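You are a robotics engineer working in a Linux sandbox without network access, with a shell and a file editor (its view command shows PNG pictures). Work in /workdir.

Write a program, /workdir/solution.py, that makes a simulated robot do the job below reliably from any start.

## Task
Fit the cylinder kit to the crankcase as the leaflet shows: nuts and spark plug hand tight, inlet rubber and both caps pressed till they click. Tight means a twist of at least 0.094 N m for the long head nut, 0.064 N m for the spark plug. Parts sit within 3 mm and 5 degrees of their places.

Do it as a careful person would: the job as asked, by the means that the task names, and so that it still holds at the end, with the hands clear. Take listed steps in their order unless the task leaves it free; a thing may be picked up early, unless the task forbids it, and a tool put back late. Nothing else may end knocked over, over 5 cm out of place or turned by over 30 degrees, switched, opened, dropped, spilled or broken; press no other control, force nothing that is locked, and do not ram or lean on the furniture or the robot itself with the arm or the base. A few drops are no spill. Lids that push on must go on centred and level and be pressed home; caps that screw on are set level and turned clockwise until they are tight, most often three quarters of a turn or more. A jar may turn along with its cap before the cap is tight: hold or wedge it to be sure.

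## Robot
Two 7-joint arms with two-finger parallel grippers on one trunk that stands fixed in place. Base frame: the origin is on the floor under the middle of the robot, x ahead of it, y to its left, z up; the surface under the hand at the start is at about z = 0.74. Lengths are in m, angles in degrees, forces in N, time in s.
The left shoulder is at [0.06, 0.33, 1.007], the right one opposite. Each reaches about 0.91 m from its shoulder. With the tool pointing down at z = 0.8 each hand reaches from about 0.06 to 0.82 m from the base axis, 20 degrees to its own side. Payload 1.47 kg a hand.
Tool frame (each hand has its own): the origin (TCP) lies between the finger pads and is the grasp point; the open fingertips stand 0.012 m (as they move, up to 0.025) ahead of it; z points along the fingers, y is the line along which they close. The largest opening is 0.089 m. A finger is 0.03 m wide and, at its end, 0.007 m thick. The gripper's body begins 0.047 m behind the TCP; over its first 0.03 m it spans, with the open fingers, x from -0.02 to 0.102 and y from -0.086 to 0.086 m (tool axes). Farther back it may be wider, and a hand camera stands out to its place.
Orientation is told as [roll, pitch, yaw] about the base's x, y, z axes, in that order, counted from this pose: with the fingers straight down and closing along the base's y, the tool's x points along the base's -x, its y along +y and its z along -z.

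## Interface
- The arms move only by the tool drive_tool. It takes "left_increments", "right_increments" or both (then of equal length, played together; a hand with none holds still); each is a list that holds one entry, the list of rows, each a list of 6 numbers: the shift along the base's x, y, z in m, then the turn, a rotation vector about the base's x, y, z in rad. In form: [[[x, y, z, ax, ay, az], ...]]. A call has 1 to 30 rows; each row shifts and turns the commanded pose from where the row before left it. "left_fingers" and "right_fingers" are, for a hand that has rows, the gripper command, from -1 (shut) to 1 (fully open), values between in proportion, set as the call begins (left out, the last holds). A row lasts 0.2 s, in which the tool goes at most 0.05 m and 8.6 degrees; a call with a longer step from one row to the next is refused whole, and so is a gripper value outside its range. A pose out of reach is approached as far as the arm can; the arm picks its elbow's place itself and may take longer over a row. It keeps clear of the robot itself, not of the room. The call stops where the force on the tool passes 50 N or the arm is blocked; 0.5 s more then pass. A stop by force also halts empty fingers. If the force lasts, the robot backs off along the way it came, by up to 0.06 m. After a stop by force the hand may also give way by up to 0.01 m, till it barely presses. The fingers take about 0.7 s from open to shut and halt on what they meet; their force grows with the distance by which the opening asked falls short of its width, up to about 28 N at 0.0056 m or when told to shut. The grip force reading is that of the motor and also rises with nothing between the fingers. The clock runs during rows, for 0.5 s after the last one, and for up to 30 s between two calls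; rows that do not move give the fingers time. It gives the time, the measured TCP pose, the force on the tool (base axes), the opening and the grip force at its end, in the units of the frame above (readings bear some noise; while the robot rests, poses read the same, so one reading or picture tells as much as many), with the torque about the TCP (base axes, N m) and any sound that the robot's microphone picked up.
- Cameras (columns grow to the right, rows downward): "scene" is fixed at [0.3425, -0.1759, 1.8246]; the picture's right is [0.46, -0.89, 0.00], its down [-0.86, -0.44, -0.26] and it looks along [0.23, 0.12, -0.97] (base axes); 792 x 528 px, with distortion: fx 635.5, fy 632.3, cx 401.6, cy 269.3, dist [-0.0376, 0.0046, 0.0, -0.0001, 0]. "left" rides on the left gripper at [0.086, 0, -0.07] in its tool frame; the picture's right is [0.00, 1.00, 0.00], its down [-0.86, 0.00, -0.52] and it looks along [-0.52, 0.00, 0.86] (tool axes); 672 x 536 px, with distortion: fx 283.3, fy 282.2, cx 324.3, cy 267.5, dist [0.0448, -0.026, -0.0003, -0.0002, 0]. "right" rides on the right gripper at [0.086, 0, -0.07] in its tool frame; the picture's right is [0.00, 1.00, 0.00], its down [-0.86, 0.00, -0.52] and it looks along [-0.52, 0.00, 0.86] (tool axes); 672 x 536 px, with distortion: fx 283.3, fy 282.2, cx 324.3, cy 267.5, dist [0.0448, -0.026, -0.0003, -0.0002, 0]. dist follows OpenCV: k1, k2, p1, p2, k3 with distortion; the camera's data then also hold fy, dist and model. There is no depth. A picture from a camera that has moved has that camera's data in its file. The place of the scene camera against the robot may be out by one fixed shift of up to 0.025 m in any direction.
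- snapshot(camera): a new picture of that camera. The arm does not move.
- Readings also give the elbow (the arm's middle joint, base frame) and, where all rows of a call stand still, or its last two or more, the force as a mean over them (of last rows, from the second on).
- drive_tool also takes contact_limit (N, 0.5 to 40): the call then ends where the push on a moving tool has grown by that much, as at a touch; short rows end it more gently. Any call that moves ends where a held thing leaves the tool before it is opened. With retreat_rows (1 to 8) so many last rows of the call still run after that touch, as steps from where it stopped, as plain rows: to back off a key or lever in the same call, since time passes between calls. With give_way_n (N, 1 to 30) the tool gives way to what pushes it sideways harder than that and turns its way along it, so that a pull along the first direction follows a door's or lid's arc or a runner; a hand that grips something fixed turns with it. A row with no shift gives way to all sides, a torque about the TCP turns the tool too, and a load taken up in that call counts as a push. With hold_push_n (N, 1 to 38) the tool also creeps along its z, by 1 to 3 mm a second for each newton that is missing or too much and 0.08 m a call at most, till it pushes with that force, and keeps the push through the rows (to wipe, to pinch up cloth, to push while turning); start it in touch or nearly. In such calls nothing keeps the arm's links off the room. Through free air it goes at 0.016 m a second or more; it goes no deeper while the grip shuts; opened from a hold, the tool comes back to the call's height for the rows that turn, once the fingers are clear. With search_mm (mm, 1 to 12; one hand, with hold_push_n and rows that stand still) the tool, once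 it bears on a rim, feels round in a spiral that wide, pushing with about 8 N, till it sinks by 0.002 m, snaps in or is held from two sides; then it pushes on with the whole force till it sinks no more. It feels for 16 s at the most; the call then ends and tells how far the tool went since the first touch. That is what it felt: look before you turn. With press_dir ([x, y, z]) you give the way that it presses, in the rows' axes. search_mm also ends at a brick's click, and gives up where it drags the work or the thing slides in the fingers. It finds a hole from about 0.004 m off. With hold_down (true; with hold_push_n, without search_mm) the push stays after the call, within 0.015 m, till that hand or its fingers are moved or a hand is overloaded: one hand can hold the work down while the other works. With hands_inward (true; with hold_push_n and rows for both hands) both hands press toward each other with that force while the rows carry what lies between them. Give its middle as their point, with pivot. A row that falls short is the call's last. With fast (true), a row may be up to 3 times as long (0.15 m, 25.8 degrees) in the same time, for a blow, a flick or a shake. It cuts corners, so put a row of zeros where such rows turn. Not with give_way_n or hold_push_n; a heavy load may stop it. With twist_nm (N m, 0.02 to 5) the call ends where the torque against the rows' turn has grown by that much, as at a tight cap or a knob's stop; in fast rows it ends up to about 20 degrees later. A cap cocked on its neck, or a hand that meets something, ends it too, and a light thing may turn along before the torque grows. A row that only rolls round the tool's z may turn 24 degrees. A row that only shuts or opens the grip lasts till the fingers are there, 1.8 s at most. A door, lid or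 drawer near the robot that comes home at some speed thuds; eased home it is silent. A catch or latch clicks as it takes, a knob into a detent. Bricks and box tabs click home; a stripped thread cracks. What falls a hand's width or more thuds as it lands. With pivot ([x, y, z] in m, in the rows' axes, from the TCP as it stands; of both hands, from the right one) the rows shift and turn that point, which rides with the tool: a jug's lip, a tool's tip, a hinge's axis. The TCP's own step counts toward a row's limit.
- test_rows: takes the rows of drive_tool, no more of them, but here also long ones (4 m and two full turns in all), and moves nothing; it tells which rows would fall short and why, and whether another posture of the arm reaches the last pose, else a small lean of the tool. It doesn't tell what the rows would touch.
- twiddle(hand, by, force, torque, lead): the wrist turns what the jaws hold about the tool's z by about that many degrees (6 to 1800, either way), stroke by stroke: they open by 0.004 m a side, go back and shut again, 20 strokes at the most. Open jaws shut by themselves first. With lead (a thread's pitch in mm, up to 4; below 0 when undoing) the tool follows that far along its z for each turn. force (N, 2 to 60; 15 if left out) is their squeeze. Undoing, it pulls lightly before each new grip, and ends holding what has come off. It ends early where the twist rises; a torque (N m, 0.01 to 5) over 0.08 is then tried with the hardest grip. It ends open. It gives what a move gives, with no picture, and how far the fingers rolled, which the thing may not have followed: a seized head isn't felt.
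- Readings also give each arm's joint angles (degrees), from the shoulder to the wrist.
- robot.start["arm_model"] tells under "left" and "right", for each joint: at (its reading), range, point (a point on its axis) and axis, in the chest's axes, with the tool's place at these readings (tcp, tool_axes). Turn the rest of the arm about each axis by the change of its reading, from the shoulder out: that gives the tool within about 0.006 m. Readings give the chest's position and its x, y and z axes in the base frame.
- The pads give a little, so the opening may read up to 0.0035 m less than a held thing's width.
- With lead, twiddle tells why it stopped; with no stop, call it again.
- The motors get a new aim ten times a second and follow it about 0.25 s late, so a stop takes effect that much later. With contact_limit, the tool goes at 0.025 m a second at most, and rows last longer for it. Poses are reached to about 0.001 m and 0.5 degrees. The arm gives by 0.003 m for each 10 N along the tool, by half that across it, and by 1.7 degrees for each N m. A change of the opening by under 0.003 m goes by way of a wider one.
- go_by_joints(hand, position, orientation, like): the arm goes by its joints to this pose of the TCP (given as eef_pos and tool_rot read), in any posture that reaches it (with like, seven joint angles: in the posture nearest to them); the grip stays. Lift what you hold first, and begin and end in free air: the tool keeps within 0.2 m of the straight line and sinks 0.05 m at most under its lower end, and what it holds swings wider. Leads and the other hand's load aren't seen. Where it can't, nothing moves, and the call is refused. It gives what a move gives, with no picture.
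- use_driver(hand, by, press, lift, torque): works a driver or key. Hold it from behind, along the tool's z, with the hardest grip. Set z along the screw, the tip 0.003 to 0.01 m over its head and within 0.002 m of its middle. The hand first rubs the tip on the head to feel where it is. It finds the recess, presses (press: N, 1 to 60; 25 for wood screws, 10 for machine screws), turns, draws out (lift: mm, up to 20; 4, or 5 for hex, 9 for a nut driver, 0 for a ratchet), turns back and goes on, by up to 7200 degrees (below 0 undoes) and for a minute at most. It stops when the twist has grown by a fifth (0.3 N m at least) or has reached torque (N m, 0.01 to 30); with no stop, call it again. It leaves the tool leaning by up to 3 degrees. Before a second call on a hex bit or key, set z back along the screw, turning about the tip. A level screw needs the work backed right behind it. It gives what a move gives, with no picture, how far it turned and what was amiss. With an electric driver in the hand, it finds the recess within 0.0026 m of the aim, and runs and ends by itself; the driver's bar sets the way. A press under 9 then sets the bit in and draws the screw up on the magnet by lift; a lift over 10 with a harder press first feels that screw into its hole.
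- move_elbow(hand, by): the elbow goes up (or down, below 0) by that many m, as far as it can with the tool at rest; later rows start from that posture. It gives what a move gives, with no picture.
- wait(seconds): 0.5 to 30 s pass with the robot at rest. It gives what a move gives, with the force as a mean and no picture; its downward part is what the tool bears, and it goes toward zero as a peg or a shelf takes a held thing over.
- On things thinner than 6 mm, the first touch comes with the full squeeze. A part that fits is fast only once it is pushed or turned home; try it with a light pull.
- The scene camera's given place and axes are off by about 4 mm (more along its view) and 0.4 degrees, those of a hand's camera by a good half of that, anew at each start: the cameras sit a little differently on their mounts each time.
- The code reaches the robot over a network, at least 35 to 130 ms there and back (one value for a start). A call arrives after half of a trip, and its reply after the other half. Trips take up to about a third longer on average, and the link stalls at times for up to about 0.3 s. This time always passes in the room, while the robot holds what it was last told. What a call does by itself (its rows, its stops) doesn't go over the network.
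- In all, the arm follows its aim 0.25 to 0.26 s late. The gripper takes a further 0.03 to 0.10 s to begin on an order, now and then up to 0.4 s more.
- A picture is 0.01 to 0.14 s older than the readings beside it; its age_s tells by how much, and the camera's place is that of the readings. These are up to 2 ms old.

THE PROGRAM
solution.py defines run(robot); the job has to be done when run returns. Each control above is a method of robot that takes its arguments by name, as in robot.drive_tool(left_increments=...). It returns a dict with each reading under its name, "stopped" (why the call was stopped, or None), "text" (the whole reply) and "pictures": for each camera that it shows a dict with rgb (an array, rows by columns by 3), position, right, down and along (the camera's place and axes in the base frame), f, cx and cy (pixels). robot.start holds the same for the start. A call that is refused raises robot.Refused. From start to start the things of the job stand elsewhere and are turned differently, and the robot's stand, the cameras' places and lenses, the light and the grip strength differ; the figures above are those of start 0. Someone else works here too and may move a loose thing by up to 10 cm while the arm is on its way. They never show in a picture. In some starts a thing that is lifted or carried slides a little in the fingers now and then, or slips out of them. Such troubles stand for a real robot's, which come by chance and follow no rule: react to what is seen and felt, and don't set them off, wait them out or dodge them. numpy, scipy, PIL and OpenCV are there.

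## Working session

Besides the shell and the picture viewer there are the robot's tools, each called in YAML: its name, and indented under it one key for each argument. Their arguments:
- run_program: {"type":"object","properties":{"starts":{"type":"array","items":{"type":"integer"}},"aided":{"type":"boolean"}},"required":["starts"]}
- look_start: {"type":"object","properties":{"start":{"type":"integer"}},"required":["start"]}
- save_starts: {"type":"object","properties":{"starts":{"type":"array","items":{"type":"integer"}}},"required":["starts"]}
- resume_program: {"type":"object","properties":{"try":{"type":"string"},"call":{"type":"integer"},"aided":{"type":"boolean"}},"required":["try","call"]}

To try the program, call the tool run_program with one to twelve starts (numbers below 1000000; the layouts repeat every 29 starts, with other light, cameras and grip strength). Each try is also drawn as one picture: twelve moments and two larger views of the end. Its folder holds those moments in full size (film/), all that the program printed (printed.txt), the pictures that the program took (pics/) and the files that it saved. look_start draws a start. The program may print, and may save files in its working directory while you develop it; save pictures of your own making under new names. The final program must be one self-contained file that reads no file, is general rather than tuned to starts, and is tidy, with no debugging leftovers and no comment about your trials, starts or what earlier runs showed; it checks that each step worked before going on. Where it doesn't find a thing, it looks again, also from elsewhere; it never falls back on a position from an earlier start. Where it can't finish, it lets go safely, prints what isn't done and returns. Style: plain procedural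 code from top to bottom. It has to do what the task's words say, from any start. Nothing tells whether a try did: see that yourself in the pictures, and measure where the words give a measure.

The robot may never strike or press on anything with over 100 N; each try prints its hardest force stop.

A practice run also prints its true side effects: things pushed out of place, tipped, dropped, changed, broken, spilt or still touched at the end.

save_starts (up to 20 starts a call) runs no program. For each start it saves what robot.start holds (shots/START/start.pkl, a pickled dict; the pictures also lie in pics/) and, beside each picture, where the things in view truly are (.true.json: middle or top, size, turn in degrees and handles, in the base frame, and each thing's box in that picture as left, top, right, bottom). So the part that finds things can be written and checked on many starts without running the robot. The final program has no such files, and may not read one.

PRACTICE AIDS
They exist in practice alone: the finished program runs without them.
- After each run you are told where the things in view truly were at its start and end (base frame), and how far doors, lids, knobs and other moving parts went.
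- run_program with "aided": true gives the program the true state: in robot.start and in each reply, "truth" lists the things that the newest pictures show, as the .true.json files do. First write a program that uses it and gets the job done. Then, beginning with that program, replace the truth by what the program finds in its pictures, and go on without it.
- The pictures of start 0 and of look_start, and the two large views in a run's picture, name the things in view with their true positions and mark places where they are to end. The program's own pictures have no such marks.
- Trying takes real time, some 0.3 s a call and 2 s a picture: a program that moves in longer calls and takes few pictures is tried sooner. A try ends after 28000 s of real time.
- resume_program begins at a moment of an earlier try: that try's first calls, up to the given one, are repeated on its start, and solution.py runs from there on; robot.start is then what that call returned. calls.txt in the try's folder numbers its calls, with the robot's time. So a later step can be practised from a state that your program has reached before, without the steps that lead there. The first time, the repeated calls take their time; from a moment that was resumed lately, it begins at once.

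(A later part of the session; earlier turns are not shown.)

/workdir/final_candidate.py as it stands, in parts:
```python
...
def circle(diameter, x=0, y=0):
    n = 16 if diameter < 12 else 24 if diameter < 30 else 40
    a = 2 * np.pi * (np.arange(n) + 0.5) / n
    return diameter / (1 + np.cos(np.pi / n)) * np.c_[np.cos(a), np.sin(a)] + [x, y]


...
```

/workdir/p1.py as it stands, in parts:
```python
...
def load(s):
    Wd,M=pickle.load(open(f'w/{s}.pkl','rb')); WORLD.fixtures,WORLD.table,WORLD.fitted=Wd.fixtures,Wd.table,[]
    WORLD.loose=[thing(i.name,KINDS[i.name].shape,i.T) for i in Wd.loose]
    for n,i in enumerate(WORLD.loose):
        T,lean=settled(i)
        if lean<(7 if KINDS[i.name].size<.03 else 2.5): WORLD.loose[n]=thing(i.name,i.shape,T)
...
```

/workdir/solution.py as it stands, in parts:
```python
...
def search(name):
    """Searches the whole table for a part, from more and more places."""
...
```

run_program:
  starts: [204,205,206,207]

```text
start 204: the program ran to its end; ended at 1777 s after 753 calls; force stops 0; side effects: none; picture: runs/039_start204/film.png
truly, at the start (base frame, m): crankcase stand middle [0.574, 0.007, 0.833], turned -83.0 degrees; hollow dowel middle [0.458, 0.085, 0.748], turned -94.0 degrees; hollow dowel middle [0.413, 0.239, 0.748], turned 167.0 degrees; green base gasket middle [0.518, 0.21, 0.758], turned -90.0 degrees; cylinder barrel middle [0.72, 0.194, 0.791], turned -24.0 degrees; copper head gasket middle [0.568, 0.324, 0.758], turned -90.0 degrees; cylinder head middle [0.676, -0.394, 0.758], turned -23.0 degrees; head washer middle [0.495, -0.16, 0.758], turned -90.0 degrees; head washer middle [0.495, -0.202, 0.758], turned -90.0 degrees; head washer middle [0.495, -0.244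, 0.758], turned -90.0 degrees; head washer middle [0.495, -0.286, 0.758], turned -90.0 degrees; reed valve block middle [0.474, 0.316, 0.765], turned -144.0 degrees; long head nut middle [0.434, -0.137, 0.753], turned -23.0 degrees; long head nut middle [0.775, -0.291, 0.753], turned 146.0 degrees; long head nut middle [0.742, -0.154, 0.762], turned 135.0 degrees; long head nut middle [0.518, -0.339, 0.762], turned -5.0 degrees
truly, at the end (base frame, m): crankcase stand middle [0.574, 0.007, 0.833], turned -83.0 degrees; green base gasket middle [0.571, 0.035, 0.833], turned 7.0 degrees; cylinder barrel middle [0.562, 0.034, 0.861], turned -83.0 degrees; cylinder head middle [0.571, 0.035, 0.914], turned -82.0 degrees; reed valve block middle [0.581, -0.046, 0.808], turned 97.0 degrees; long head nut middle [0.545, 0.055, 0.931], turned 70.0 degrees; long head nut middle [0.597, 0.015, 0.931], turned -125.0 degrees; long head nut middle [0.551, 0.009, 0.931], turned 58.0 degrees; spark plug middle [0.571, 0.035, 0.948], turned 65.0 degrees; red plug cap middle [0.571, 0.035, 0.976], turned -75.0 degrees; inlet rubber middle [0.581, -0.046, 0.838], turned -83.0 degrees; yellow dust cap middle [0.581, -0.046, 0.855], turned 21.0 degrees
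reed block: the reed block is no longer where it was; trying again

start 205: the program ran to its end; ended at 2651 s after 1110 calls; force stops 0; side effects: none; picture: runs/039_start205/film.png
truly, at the start (base frame, m): crankcase stand middle [0.471, 0.125, 0.833], turned -102.0 degrees; hollow dowel middle [0.404, 0.436, 0.748], turned 95.0 degrees; hollow dowel middle [0.51, 0.508, 0.748], turned -61.0 degrees; green base gasket middle [0.468, 0.31, 0.758], turned -90.0 degrees; cylinder barrel middle [0.68, 0.386, 0.791], turned -83.0 degrees; copper head gasket middle [0.518, 0.424, 0.758], turned -90.0 degrees; cylinder head middle [0.478, -0.258, 0.761], turned -164.0 degrees; head washer middle [0.423, -0.064, 0.758], turned -90.0 degrees; head washer middle [0.423, -0.106, 0.758], turned -90.0 degrees; head washer middle [0.424, -0.148, 0.758], turned -90.0 degrees; head washer middle [0.424, -0.19, 0.758], turned -90.0 degrees; reed valve block middle [0.724, 0.479, 0.756], turned 140.0 degrees; long head nut middle [0.462, -0.007, 0.753], turned -90.0 degrees; long head nut middle [0.523, -0.173, 0.762], turned -18.0 degrees; long head nut middle [0.505, -0.034, 0.762], turned 138.0 degrees; long head nut middle [0.663, 0.135, 0.753], turned -13.0 degrees
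truly, at the end (base frame, m): crankcase stand middle [0.471, 0.125, 0.833], turned -102.0 degrees; cylinder barrel middle [0.468, 0.154, 0.861], turned -102.0 degrees; cylinder head middle [0.477, 0.152, 0.914], turned -102.0 degrees; reed valve block middle [0.515, -0.053, 0.765], turned -155.0 degrees; long head nut middle [0.45, 0.135, 0.931], turned -8.0 degrees; long head nut middle [0.459, 0.18, 0.931], turned 84.0 degrees; long head nut middle [0.504, 0.171, 0.931], turned -122.0 degrees; long head nut middle [0.495, 0.126, 0.931], turned 49.0 degrees; spark plug middle [0.477, 0.152, 0.948], turned -158.0 degrees; red plug cap middle [0.477, 0.152, 0.976], turned -147.0 degrees; inlet rubber middle [0.413, 0.498, 0.76], turned 176.0 degrees; yellow dust cap middle [0.712, 0.133, 0.746], turned 178.0 degrees
nut: the part slipped from the fingers; trying again
nut: the part slipped from the fingers; trying again
plug cap: the plug cap is no longer where it was; trying again
reed block: the part slipped from the fingers; trying again
reed block: the fingers missed the reed block; trying again
reed block: the fingers missed the reed block; trying again
reed block: the part slipped from the fingers; trying again
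reed block: the fingers missed the reed block; trying again
reed block: the reed block is no longer where it was; trying again
reed block: the reed block is no longer where it was; trying again
reed block: the reed block is no longer where it was; trying again
reed block: the reed block is no longer where it was; trying again
reed block: the reed block is no longer where it was; trying again
reed block: the reed block is no longer where it was; trying again
reed block: the reed block is no longer where it was; trying again
Stopped: the reed block could not be fitted. Not fitted: reed block, inlet rubber, inlet cap

start 206: the program ran to its end; ended at 2161 s after 957 calls; force stops 0; side effects: none; picture: runs/039_start206/film.png
truly, at the start (base frame, m): crankcase stand middle [0.56, -0.023, 0.833], turned -1.0 degrees; hollow dowel middle [0.507, 0.403, 0.748], turned -143.0 degrees; hollow dowel middle [0.617, 0.125, 0.748], turned 124.0 degrees; green base gasket middle [0.518, 0.21, 0.758], turned -90.0 degrees; cylinder barrel middle [0.729, 0.164, 0.791], turned 82.0 degrees; copper head gasket middle [0.568, 0.324, 0.758], turned -90.0 degrees; cylinder head middle [0.806, -0.319, 0.753], turned -88.0 degrees; head washer middle [0.495, -0.16, 0.758], turned -90.0 degrees; head washer middle [0.495, -0.202, 0.758], turned -90.0 degrees; head washer middle [0.495, -0.244, 0.758], turned -90.0 degrees; head washer middle [0.495, -0.286, 0.758], turned -90.0 degrees; reed valve block middle [0.648, 0.418, 0.756], turned 126.0 degrees; long head nut middle [0.755, 0.086, 0.753], turned -161.0 degrees; long head nut middle [0.467, -0.249, 0.762], turned 164.0 degrees; long head nut middle [0.455, -0.133, 0.753], turned -57.0 degrees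; long head nut middle [0.465, -0.286, 0.762], turned 33.0 degrees
truly, at the end (base frame, m): crankcase stand middle [0.56, -0.023, 0.833], turned -1.0 degrees; green base gasket middle [0.532, -0.021, 0.833], turned -91.0 degrees; cylinder barrel middle [0.532, -0.031, 0.861], turned -1.0 degrees; cylinder head middle [0.532, -0.022, 0.914], turned 179.0 degrees; head washer middle [0.556, 0.001, 0.916], turned 112.0 degrees; head washer middle [0.555, -0.046, 0.916], turned 88.0 degrees; head washer middle [0.51, 0.001, 0.916], turned -143.0 degrees; head washer middle [0.509, -0.045, 0.916], turned -90.0 degrees; reed valve block middle [0.615, -0.023, 0.808], turned -1.0 degrees; long head nut middle [0.51, 0.001, 0.931], turned -129.0 degrees; long head nut middle [0.509, -0.045, 0.931], turned -60.0 degrees; long head nut middle [0.556, 0.0, 0.931], turned -12.0 degrees; long head nut middle [0.555, -0.046, 0.931], turned 168.0 degrees; spark plug middle [0.532, -0.022, 0.948], turned -10.0 degrees; red plug cap middle [0.532, -0.022, 0.976], turned 167.0 degrees; inlet rubber middle [0.614, -0.023, 0.838], turned -1.0 degrees
head: the part slipped from the fingers; trying again
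head: the part slipped from the fingers; trying again
inlet cap: the inlet cap is no longer where it was; trying again

start 207: the program ran to its end; ended at 3237 s after 1583 calls; force stops 0; side effects: none; picture: runs/039_start207/film.png
truly, at the start (base frame, m): crankcase stand middle [0.521, 0.064, 0.833], turned -129.0 degrees; hollow dowel middle [0.455, 0.304, 0.748], turned 18.0 degrees; hollow dowel middle [0.434, 0.469, 0.748], turned 153.0 degrees; green base gasket middle [0.518, 0.26, 0.758], turned -90.0 degrees; cylinder barrel middle [0.682, 0.245, 0.791], turned -93.0 degrees; copper head gasket middle [0.568, 0.374, 0.758], turned -90.0 degrees; cylinder head middle [0.738, -0.164, 0.763], turned -81.0 degrees; head washer middle [0.495, -0.11, 0.758], turned -90.0 degrees; head washer middle [0.495, -0.152, 0.758], turned -90.0 degrees; head washer middle [0.495, -0.194, 0.758], turned -90.0 degrees; head washer middle [0.495, -0.236, 0.758], turned -90.0 degrees; reed valve block middle [0.527, 0.476, 0.756], turned 5.0 degrees; long head nut middle [0.622, -0.352, 0.753], turned 35.0 degrees; long head nut middle [0.461, -0.322, 0.753], turned -161.0 degrees; long head nut middle [0.818, -0.27, 0.753], turned 75.0 degrees; long head nut middle [0.697, -0.386, 0.753], turned 45.0 degrees
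truly, at the end (base frame, m): crankcase stand middle [0.521, 0.064, 0.833], turned -129.0 degrees; green base gasket middle [0.539, 0.086, 0.833], turned -39.0 degrees; cylinder barrel middle [0.531, 0.092, 0.861], turned -129.0 degrees; cylinder head middle [0.539, 0.086, 0.914], turned -130.0 degrees; reed valve block middle [0.488, 0.022, 0.808], turned -129.0 degrees; long head nut middle [0.542, 0.053, 0.931], turned 42.0 degrees; long head nut middle [0.506, 0.082, 0.931], turned -59.0 degrees; long head nut middle [0.571, 0.089, 0.931], turned -62.0 degrees; long head nut middle [0.535, 0.118, 0.931], turned 153.0 degrees; spark plug middle [0.539, 0.086, 0.948], turned -101.0 degrees; red plug cap middle [0.539, 0.086, 0.976], turned -77.0 degrees; inlet rubber middle [0.488, 0.021, 0.838], turned -131.0 degrees; yellow dust cap middle [0.488, 0.021, 0.855], turned 7.0 degrees
dowel: the part slipped from the fingers; trying again
washer: the part slipped from the fingers; trying again
washer: the part slipped from the fingers; trying again
washer: the part slipped from the fingers; trying again
washer: the fingers missed the washer; trying again
washer: the part slipped from the fingers; trying again
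spark plug: the part slipped from the fingers; trying again
inlet rubber: the part slipped from the fingers; trying again
inlet rubber: the inlet rubber is no longer where it was; trying again
inlet rubber: the inlet rubber is no longer where it was; trying again
inlet rubber: the part slipped from the fingers; trying again
```

```bash
cd /workdir; md5sum solution.py; for s in 204 205 206 207; do echo == $s; ls runs/039_start$s | head; ls runs/039_start$s/pics | wc -l; done; tail -25 runs/039_start206/calls.txt | cut -c1-220; ls runs/039_start205/pics | tail -30
```

```text
6b9fa7cc297a263f5bf89cfdc3aefb24  solution.py
== 204
calls.txt
film
film.png
pics
printed.txt
solution.py
298
== 205
calls.txt
film
film.png
pics
printed.txt
solution.py
484
== 206
calls.txt
film
film.png
pics
printed.txt
solution.py
374
== 207
calls.txt
film
film.png
pics
printed.txt
solution.py
756
932 2123.6 s snapshot
933 2124.8 s drive_tool
934 2126.0 s drive_tool
935 2127.1 s drive_tool
936 2128.3 s drive_tool
937 2130.2 s drive_tool
938 2131.9 s drive_tool
939 2136.1 s drive_tool
940 2136.2 s snapshot
941 2137.3 s drive_tool
942 2138.2 s drive_tool
943 2139.2 s drive_tool
944 2140.2 s drive_tool
945 2141.9 s drive_tool
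946 2144.0 s drive_tool
947 2146.2 s drive_tool
948 2148.4 s drive_tool
949 2150.5 s drive_tool
950 2152.4 s drive_tool
951 2153.9 s drive_tool
952 2154.0 s snapshot
953 2155.1 s drive_tool
954 2156.5 s drive_tool
955 2159.7 s go_by_joints
956 2160.7 s drive_tool
932_left.json
932_left.png
945_right.json
945_right.png
948_right.json
948_right.png
950_right.json
950_right.png
953_right.json
953_right.png
956_right.json
956_right.png
967_right.json
967_right.png
970_right.json
970_right.png
974_right.json
974_right.png
976_right.json
976_right.png
979_right.json
979_right.png
981_right.json
981_right.png
983_right.json
983_right.png
986_right.json
986_right.png
989_right.json
989_right.png
```

View /workdir/runs/039_start206/film.png

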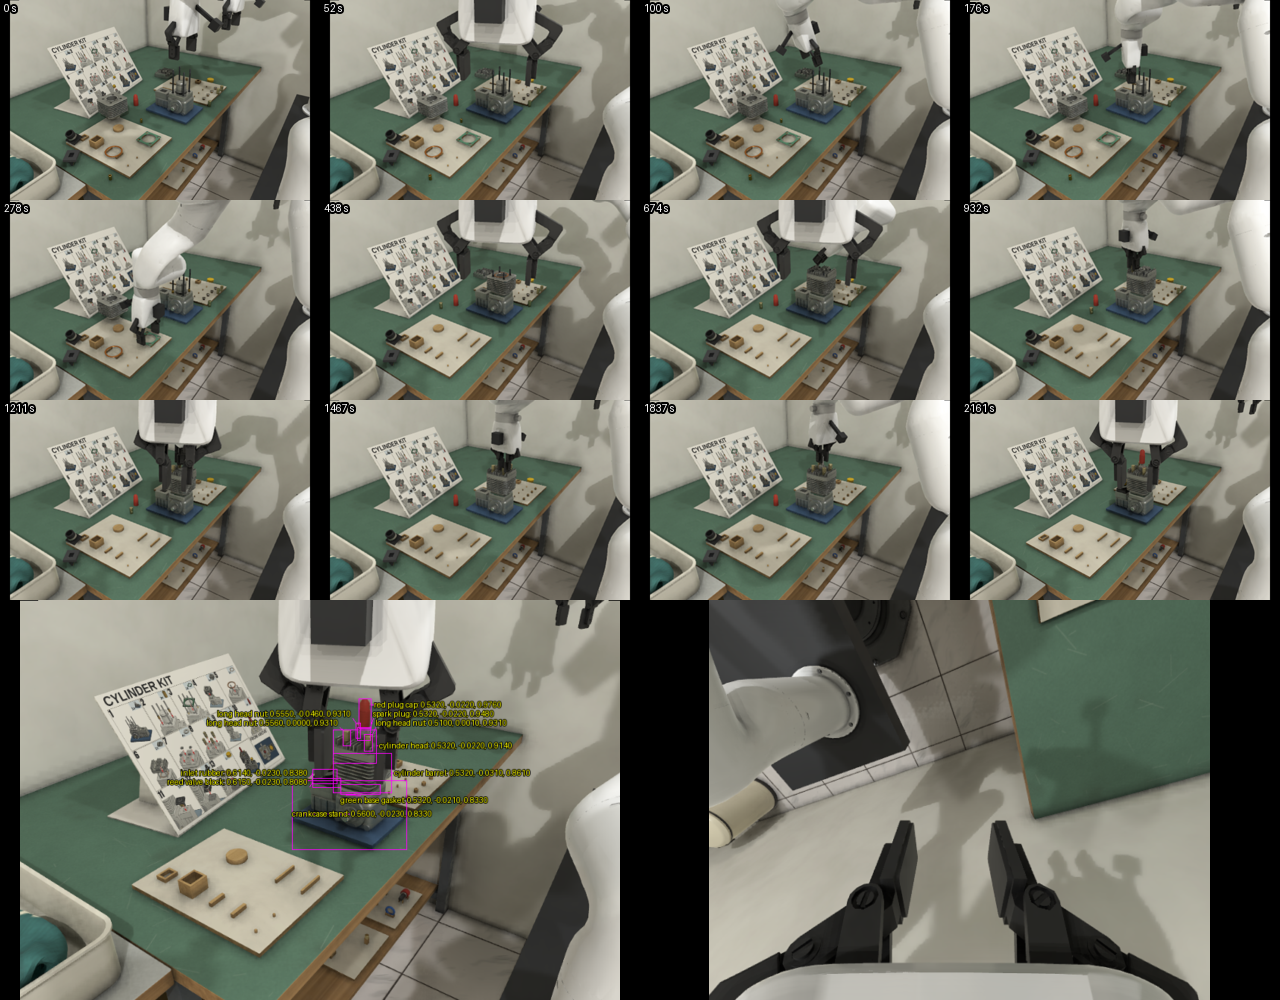

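View /workdir/runs/039_start205/film.png

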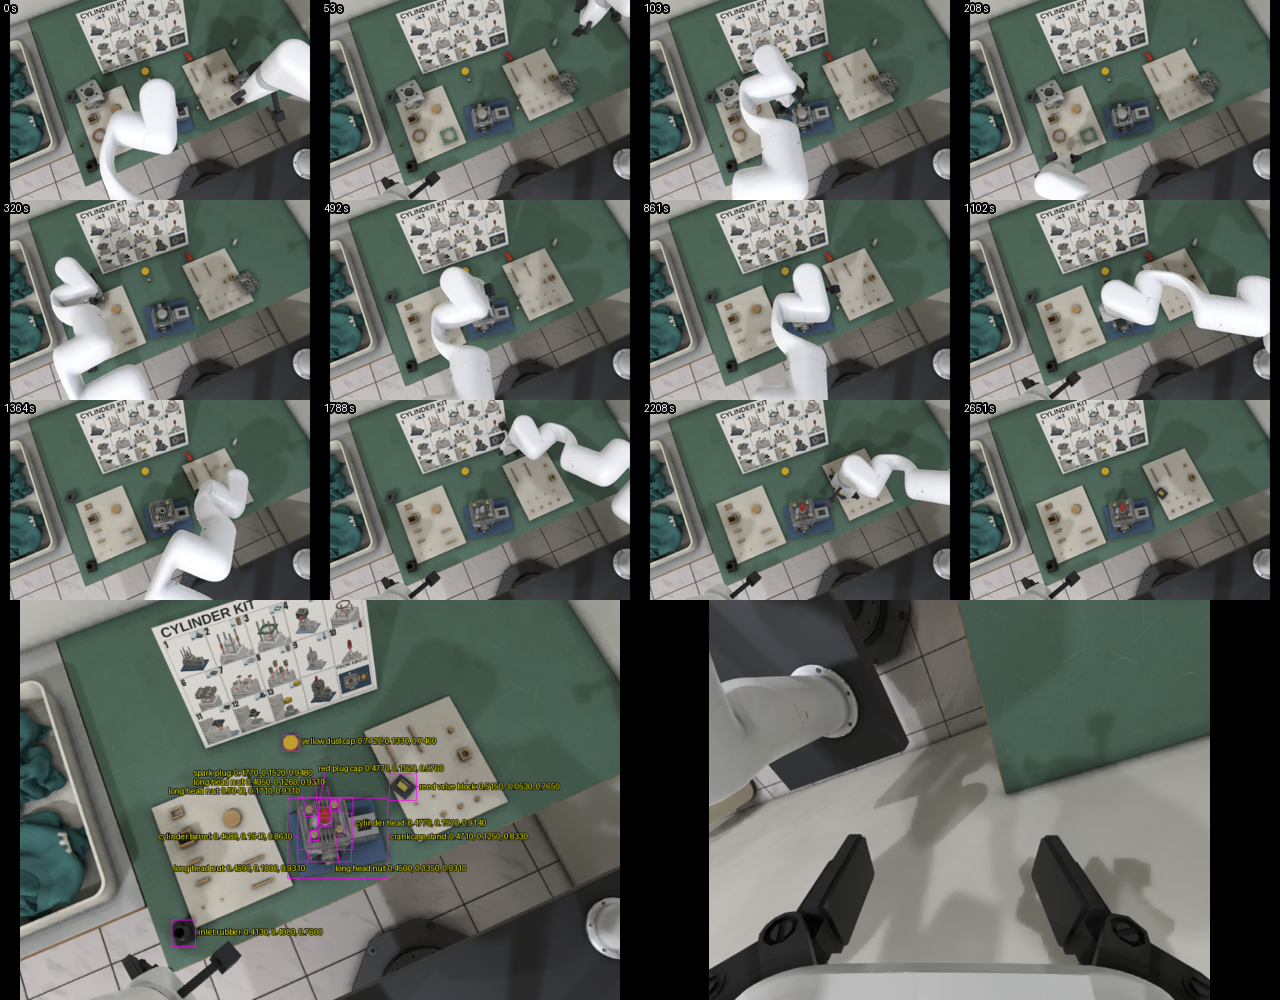

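```bash
cd /workdir; python3 - <<'EOF'
import glob,cv2,numpy as np,re
def last(s,n):
    f=sorted(glob.glob(f'runs/039_start{s}/pics/*.png'),key=lambda p:int(re.search(r'/(\d+)_',p.split('pics')[1]).group(1)))
    return f[-n:]
rows=[]
for s,fs in ((206,last(206,2)),(205,last(205,3)[:2]),(204,last(204,1)),(207,last(207,1))):
    for f in fs:
        im=cv2.imread(f); cv2.putText(im,f'{s} '+f.split('/')[-1],(8,24),0,0.8,(0,255,255),2); rows.append(im)
cv2.imwrite('v/end039.png',np.vstack([np.hstack(rows[:3]),np.hstack(rows[3:6])]))
EOF
cat runs/039_start206/printed.txt; cmp solution.py runs/039_start204/solution.py && echo same
```

```text
head: the part slipped from the fingers; trying again
head: the part slipped from the fingers; trying again
inlet cap: the inlet cap is no longer where it was; trying again
same
```

View /workdir/v/end039.png

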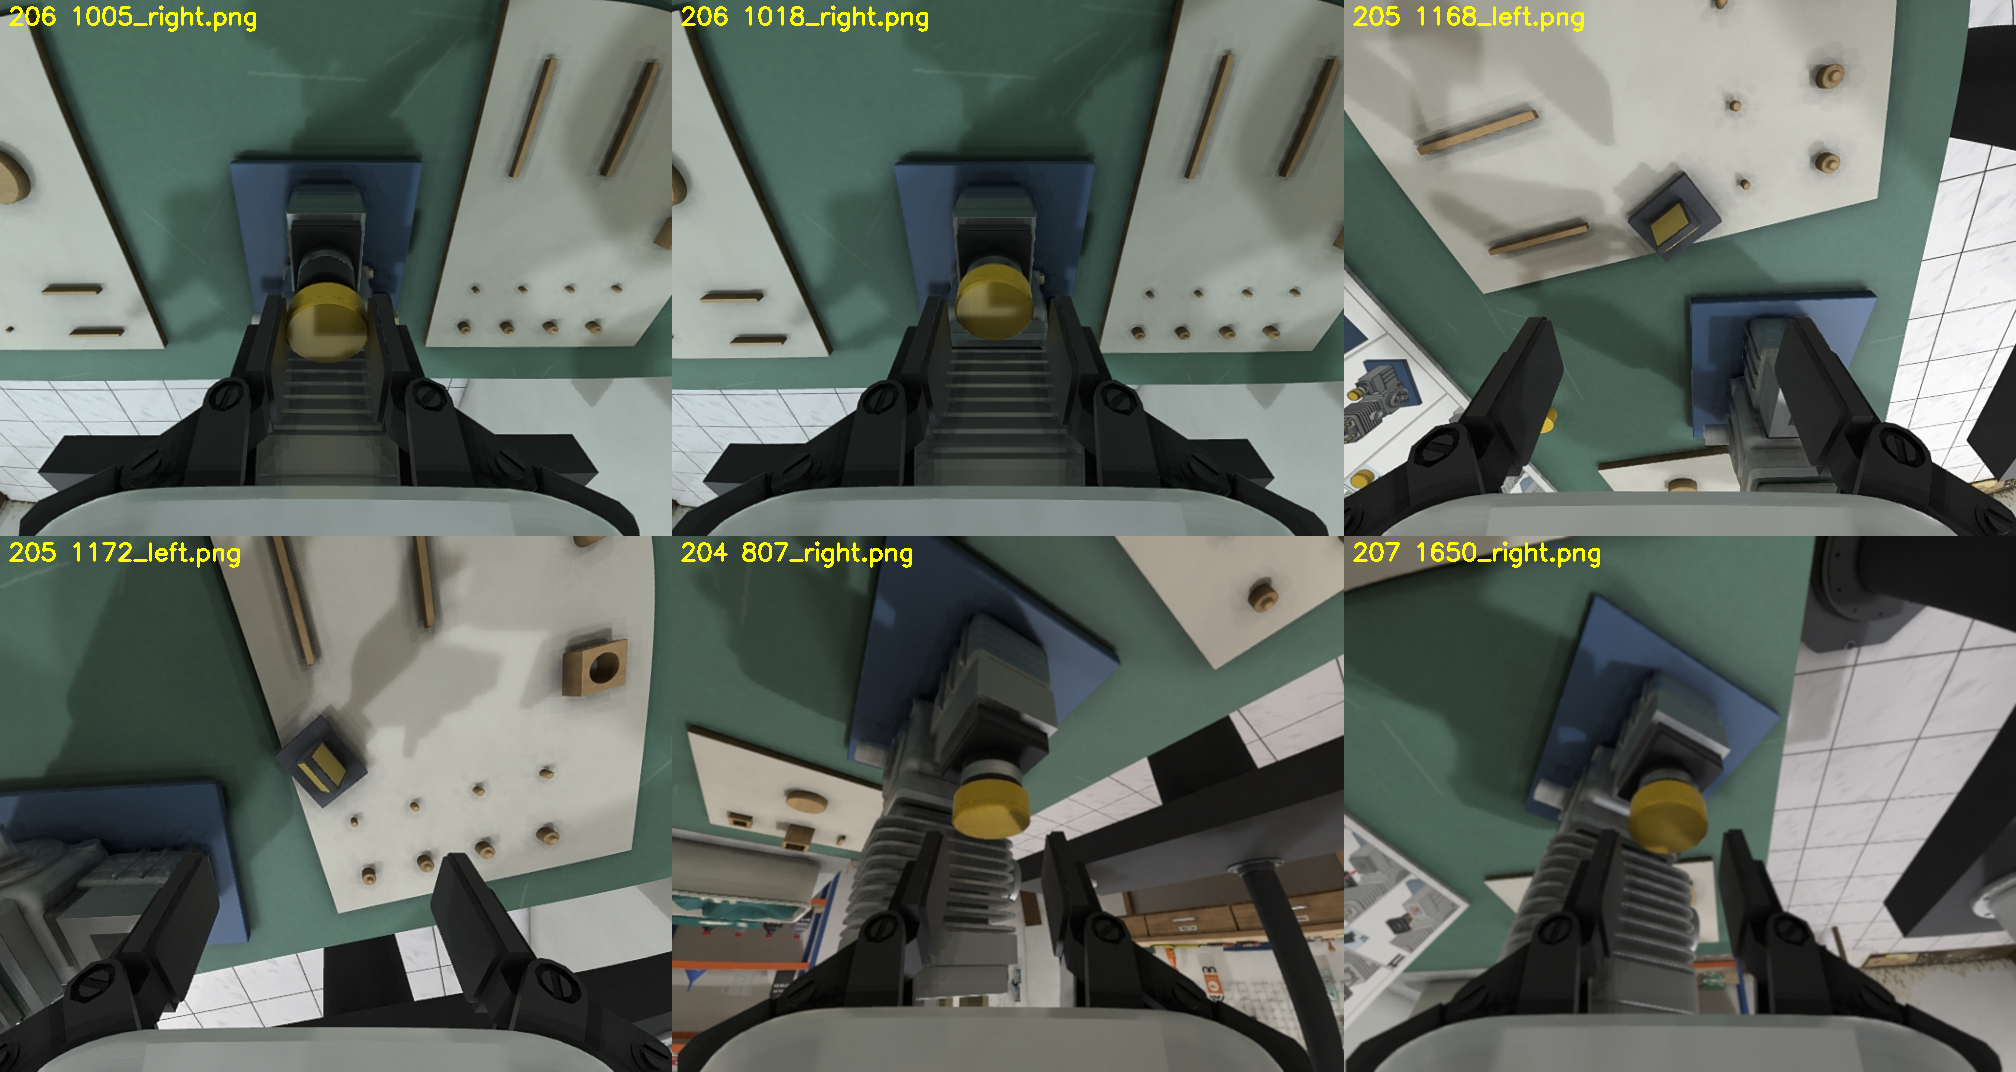

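View /workdir/runs/039_start207/film.png

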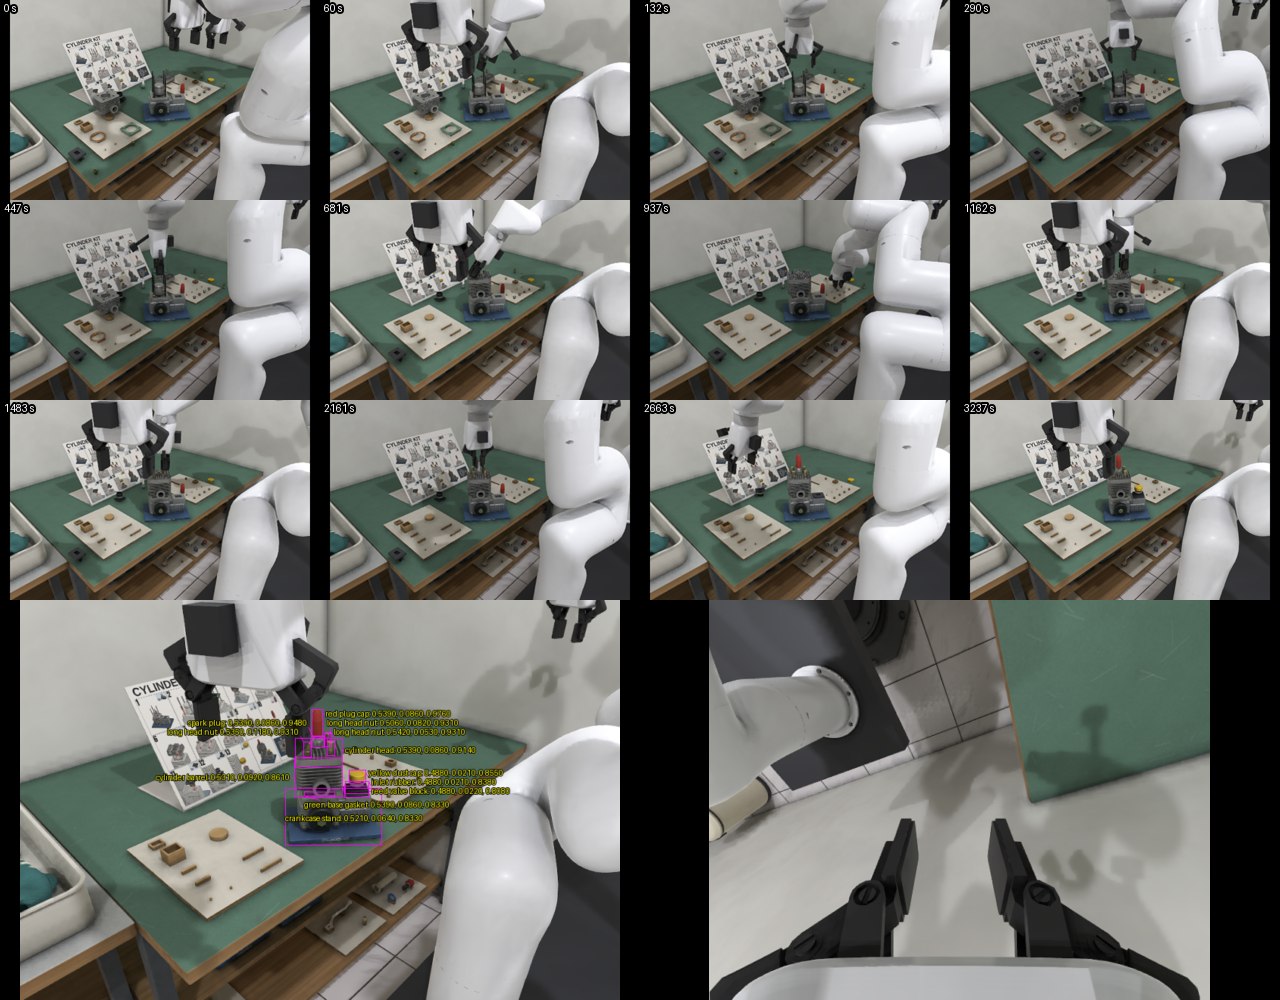

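View /workdir/runs/039_start204/film.png

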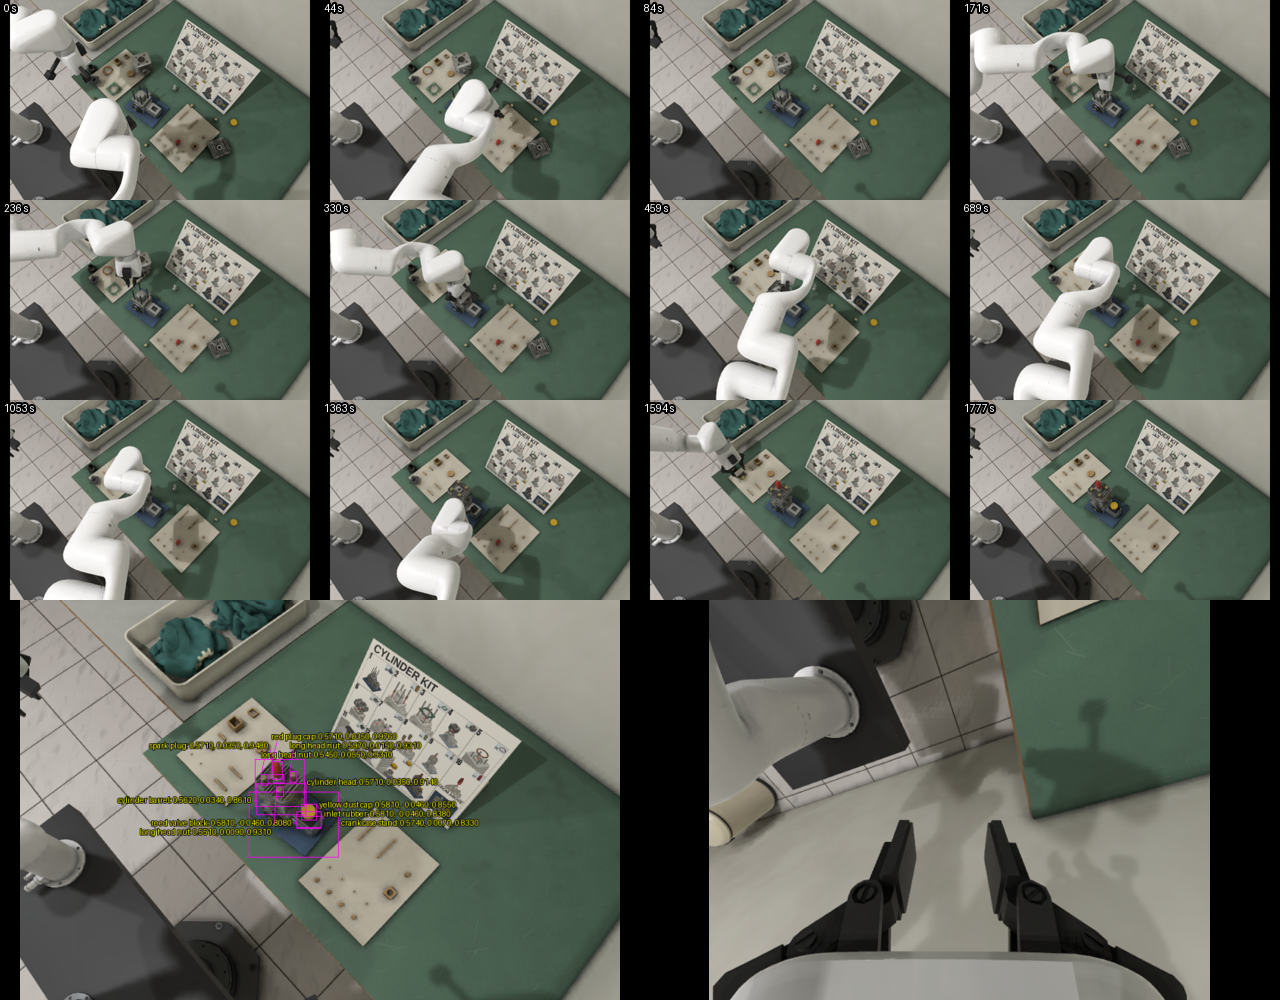

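```bash
cd /workdir; export OMP_NUM_THREADS=1; grep -n twiddle runs/039_start204/calls.txt | cut -c1-80; python3 - <<'EOF'
import glob,cv2,json,numpy as np,re
c=np.array([0.591,0.061,0.931]); best=[]
for f in glob.glob('runs/039_start204/pics/*.json'):
    n=int(re.search(r'pics/(\d+)_',f).group(1))
    if n<560 or 'true' in f: continue
    j=json.load(open(f)); d=c-np.array(j['position']); z=d@np.array(j['along'])
    if z<0.05: continue
    u,v=j['cx']+j['f']*(d@np.array(j['right']))/z, j['cy']+j['f']*(d@np.array(j['down']))/z
    if 90<u<580 and 90<v<400 and np.linalg.norm(d)<0.26: best.append((n,f,u,v))
best.sort(); tiles=[]
for n,f,u,v in best[-8:]:
    im=cv2.imread(f[:-5]+'.png'); t=cv2.resize(im[int(v)-88:int(v)+88,int(u)-88:int(u)+88],(440,440),interpolation=cv2.INTER_CUBIC)
    cv2.circle(t,(220,220),42,(0,0,255),1); cv2.putText(t,str(n),(6,22),0,0.8,(0,255,255),2); tiles.append(t)
while len(tiles)<8: tiles.append(np.zeros((440,440,3),np.uint8))
cv2.imwrite('v/nut204.png',np.vstack([np.hstack(tiles[:4]),np.hstack(tiles[4:])]))
EOF
```

```text
409:409 689.0 s twiddle
410:410 763.2 s twiddle
441:441 870.5 s twiddle
442:442 934.1 s twiddle
484:484 1052.9 s twiddle
485:485 1116.9 s twiddle
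519:519 1219.6 s twiddle
520:520 1293.6 s twiddle
576:576 1437.0 s twiddle
577:577 1489.5 s twiddle
```

View /workdir/v/nut204.png

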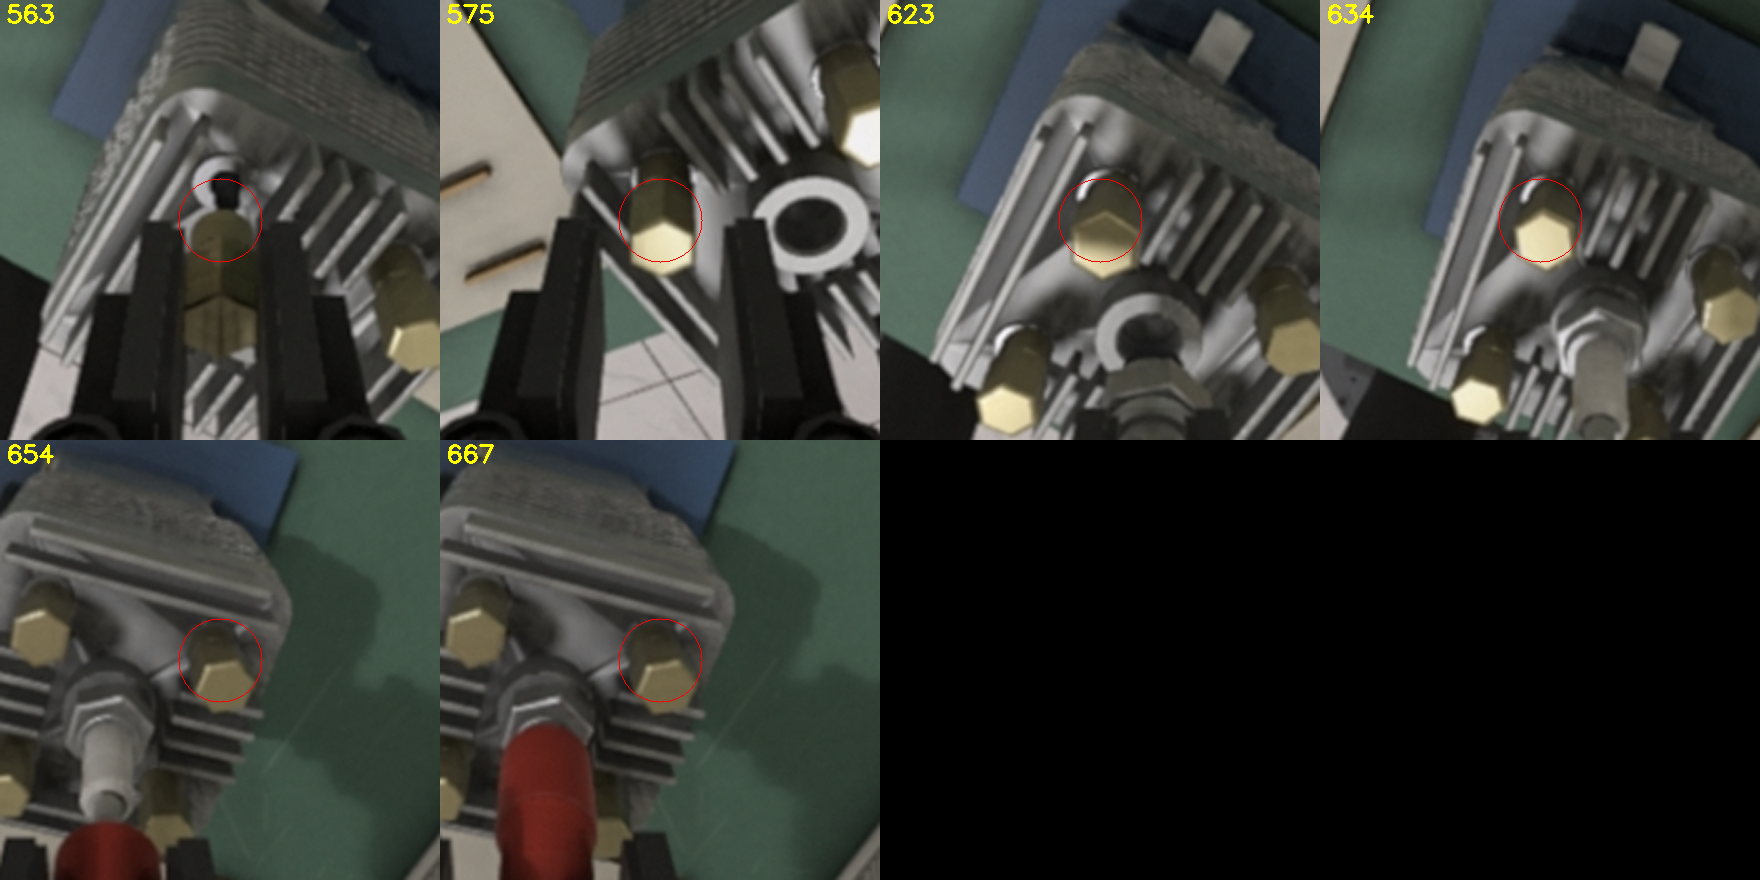

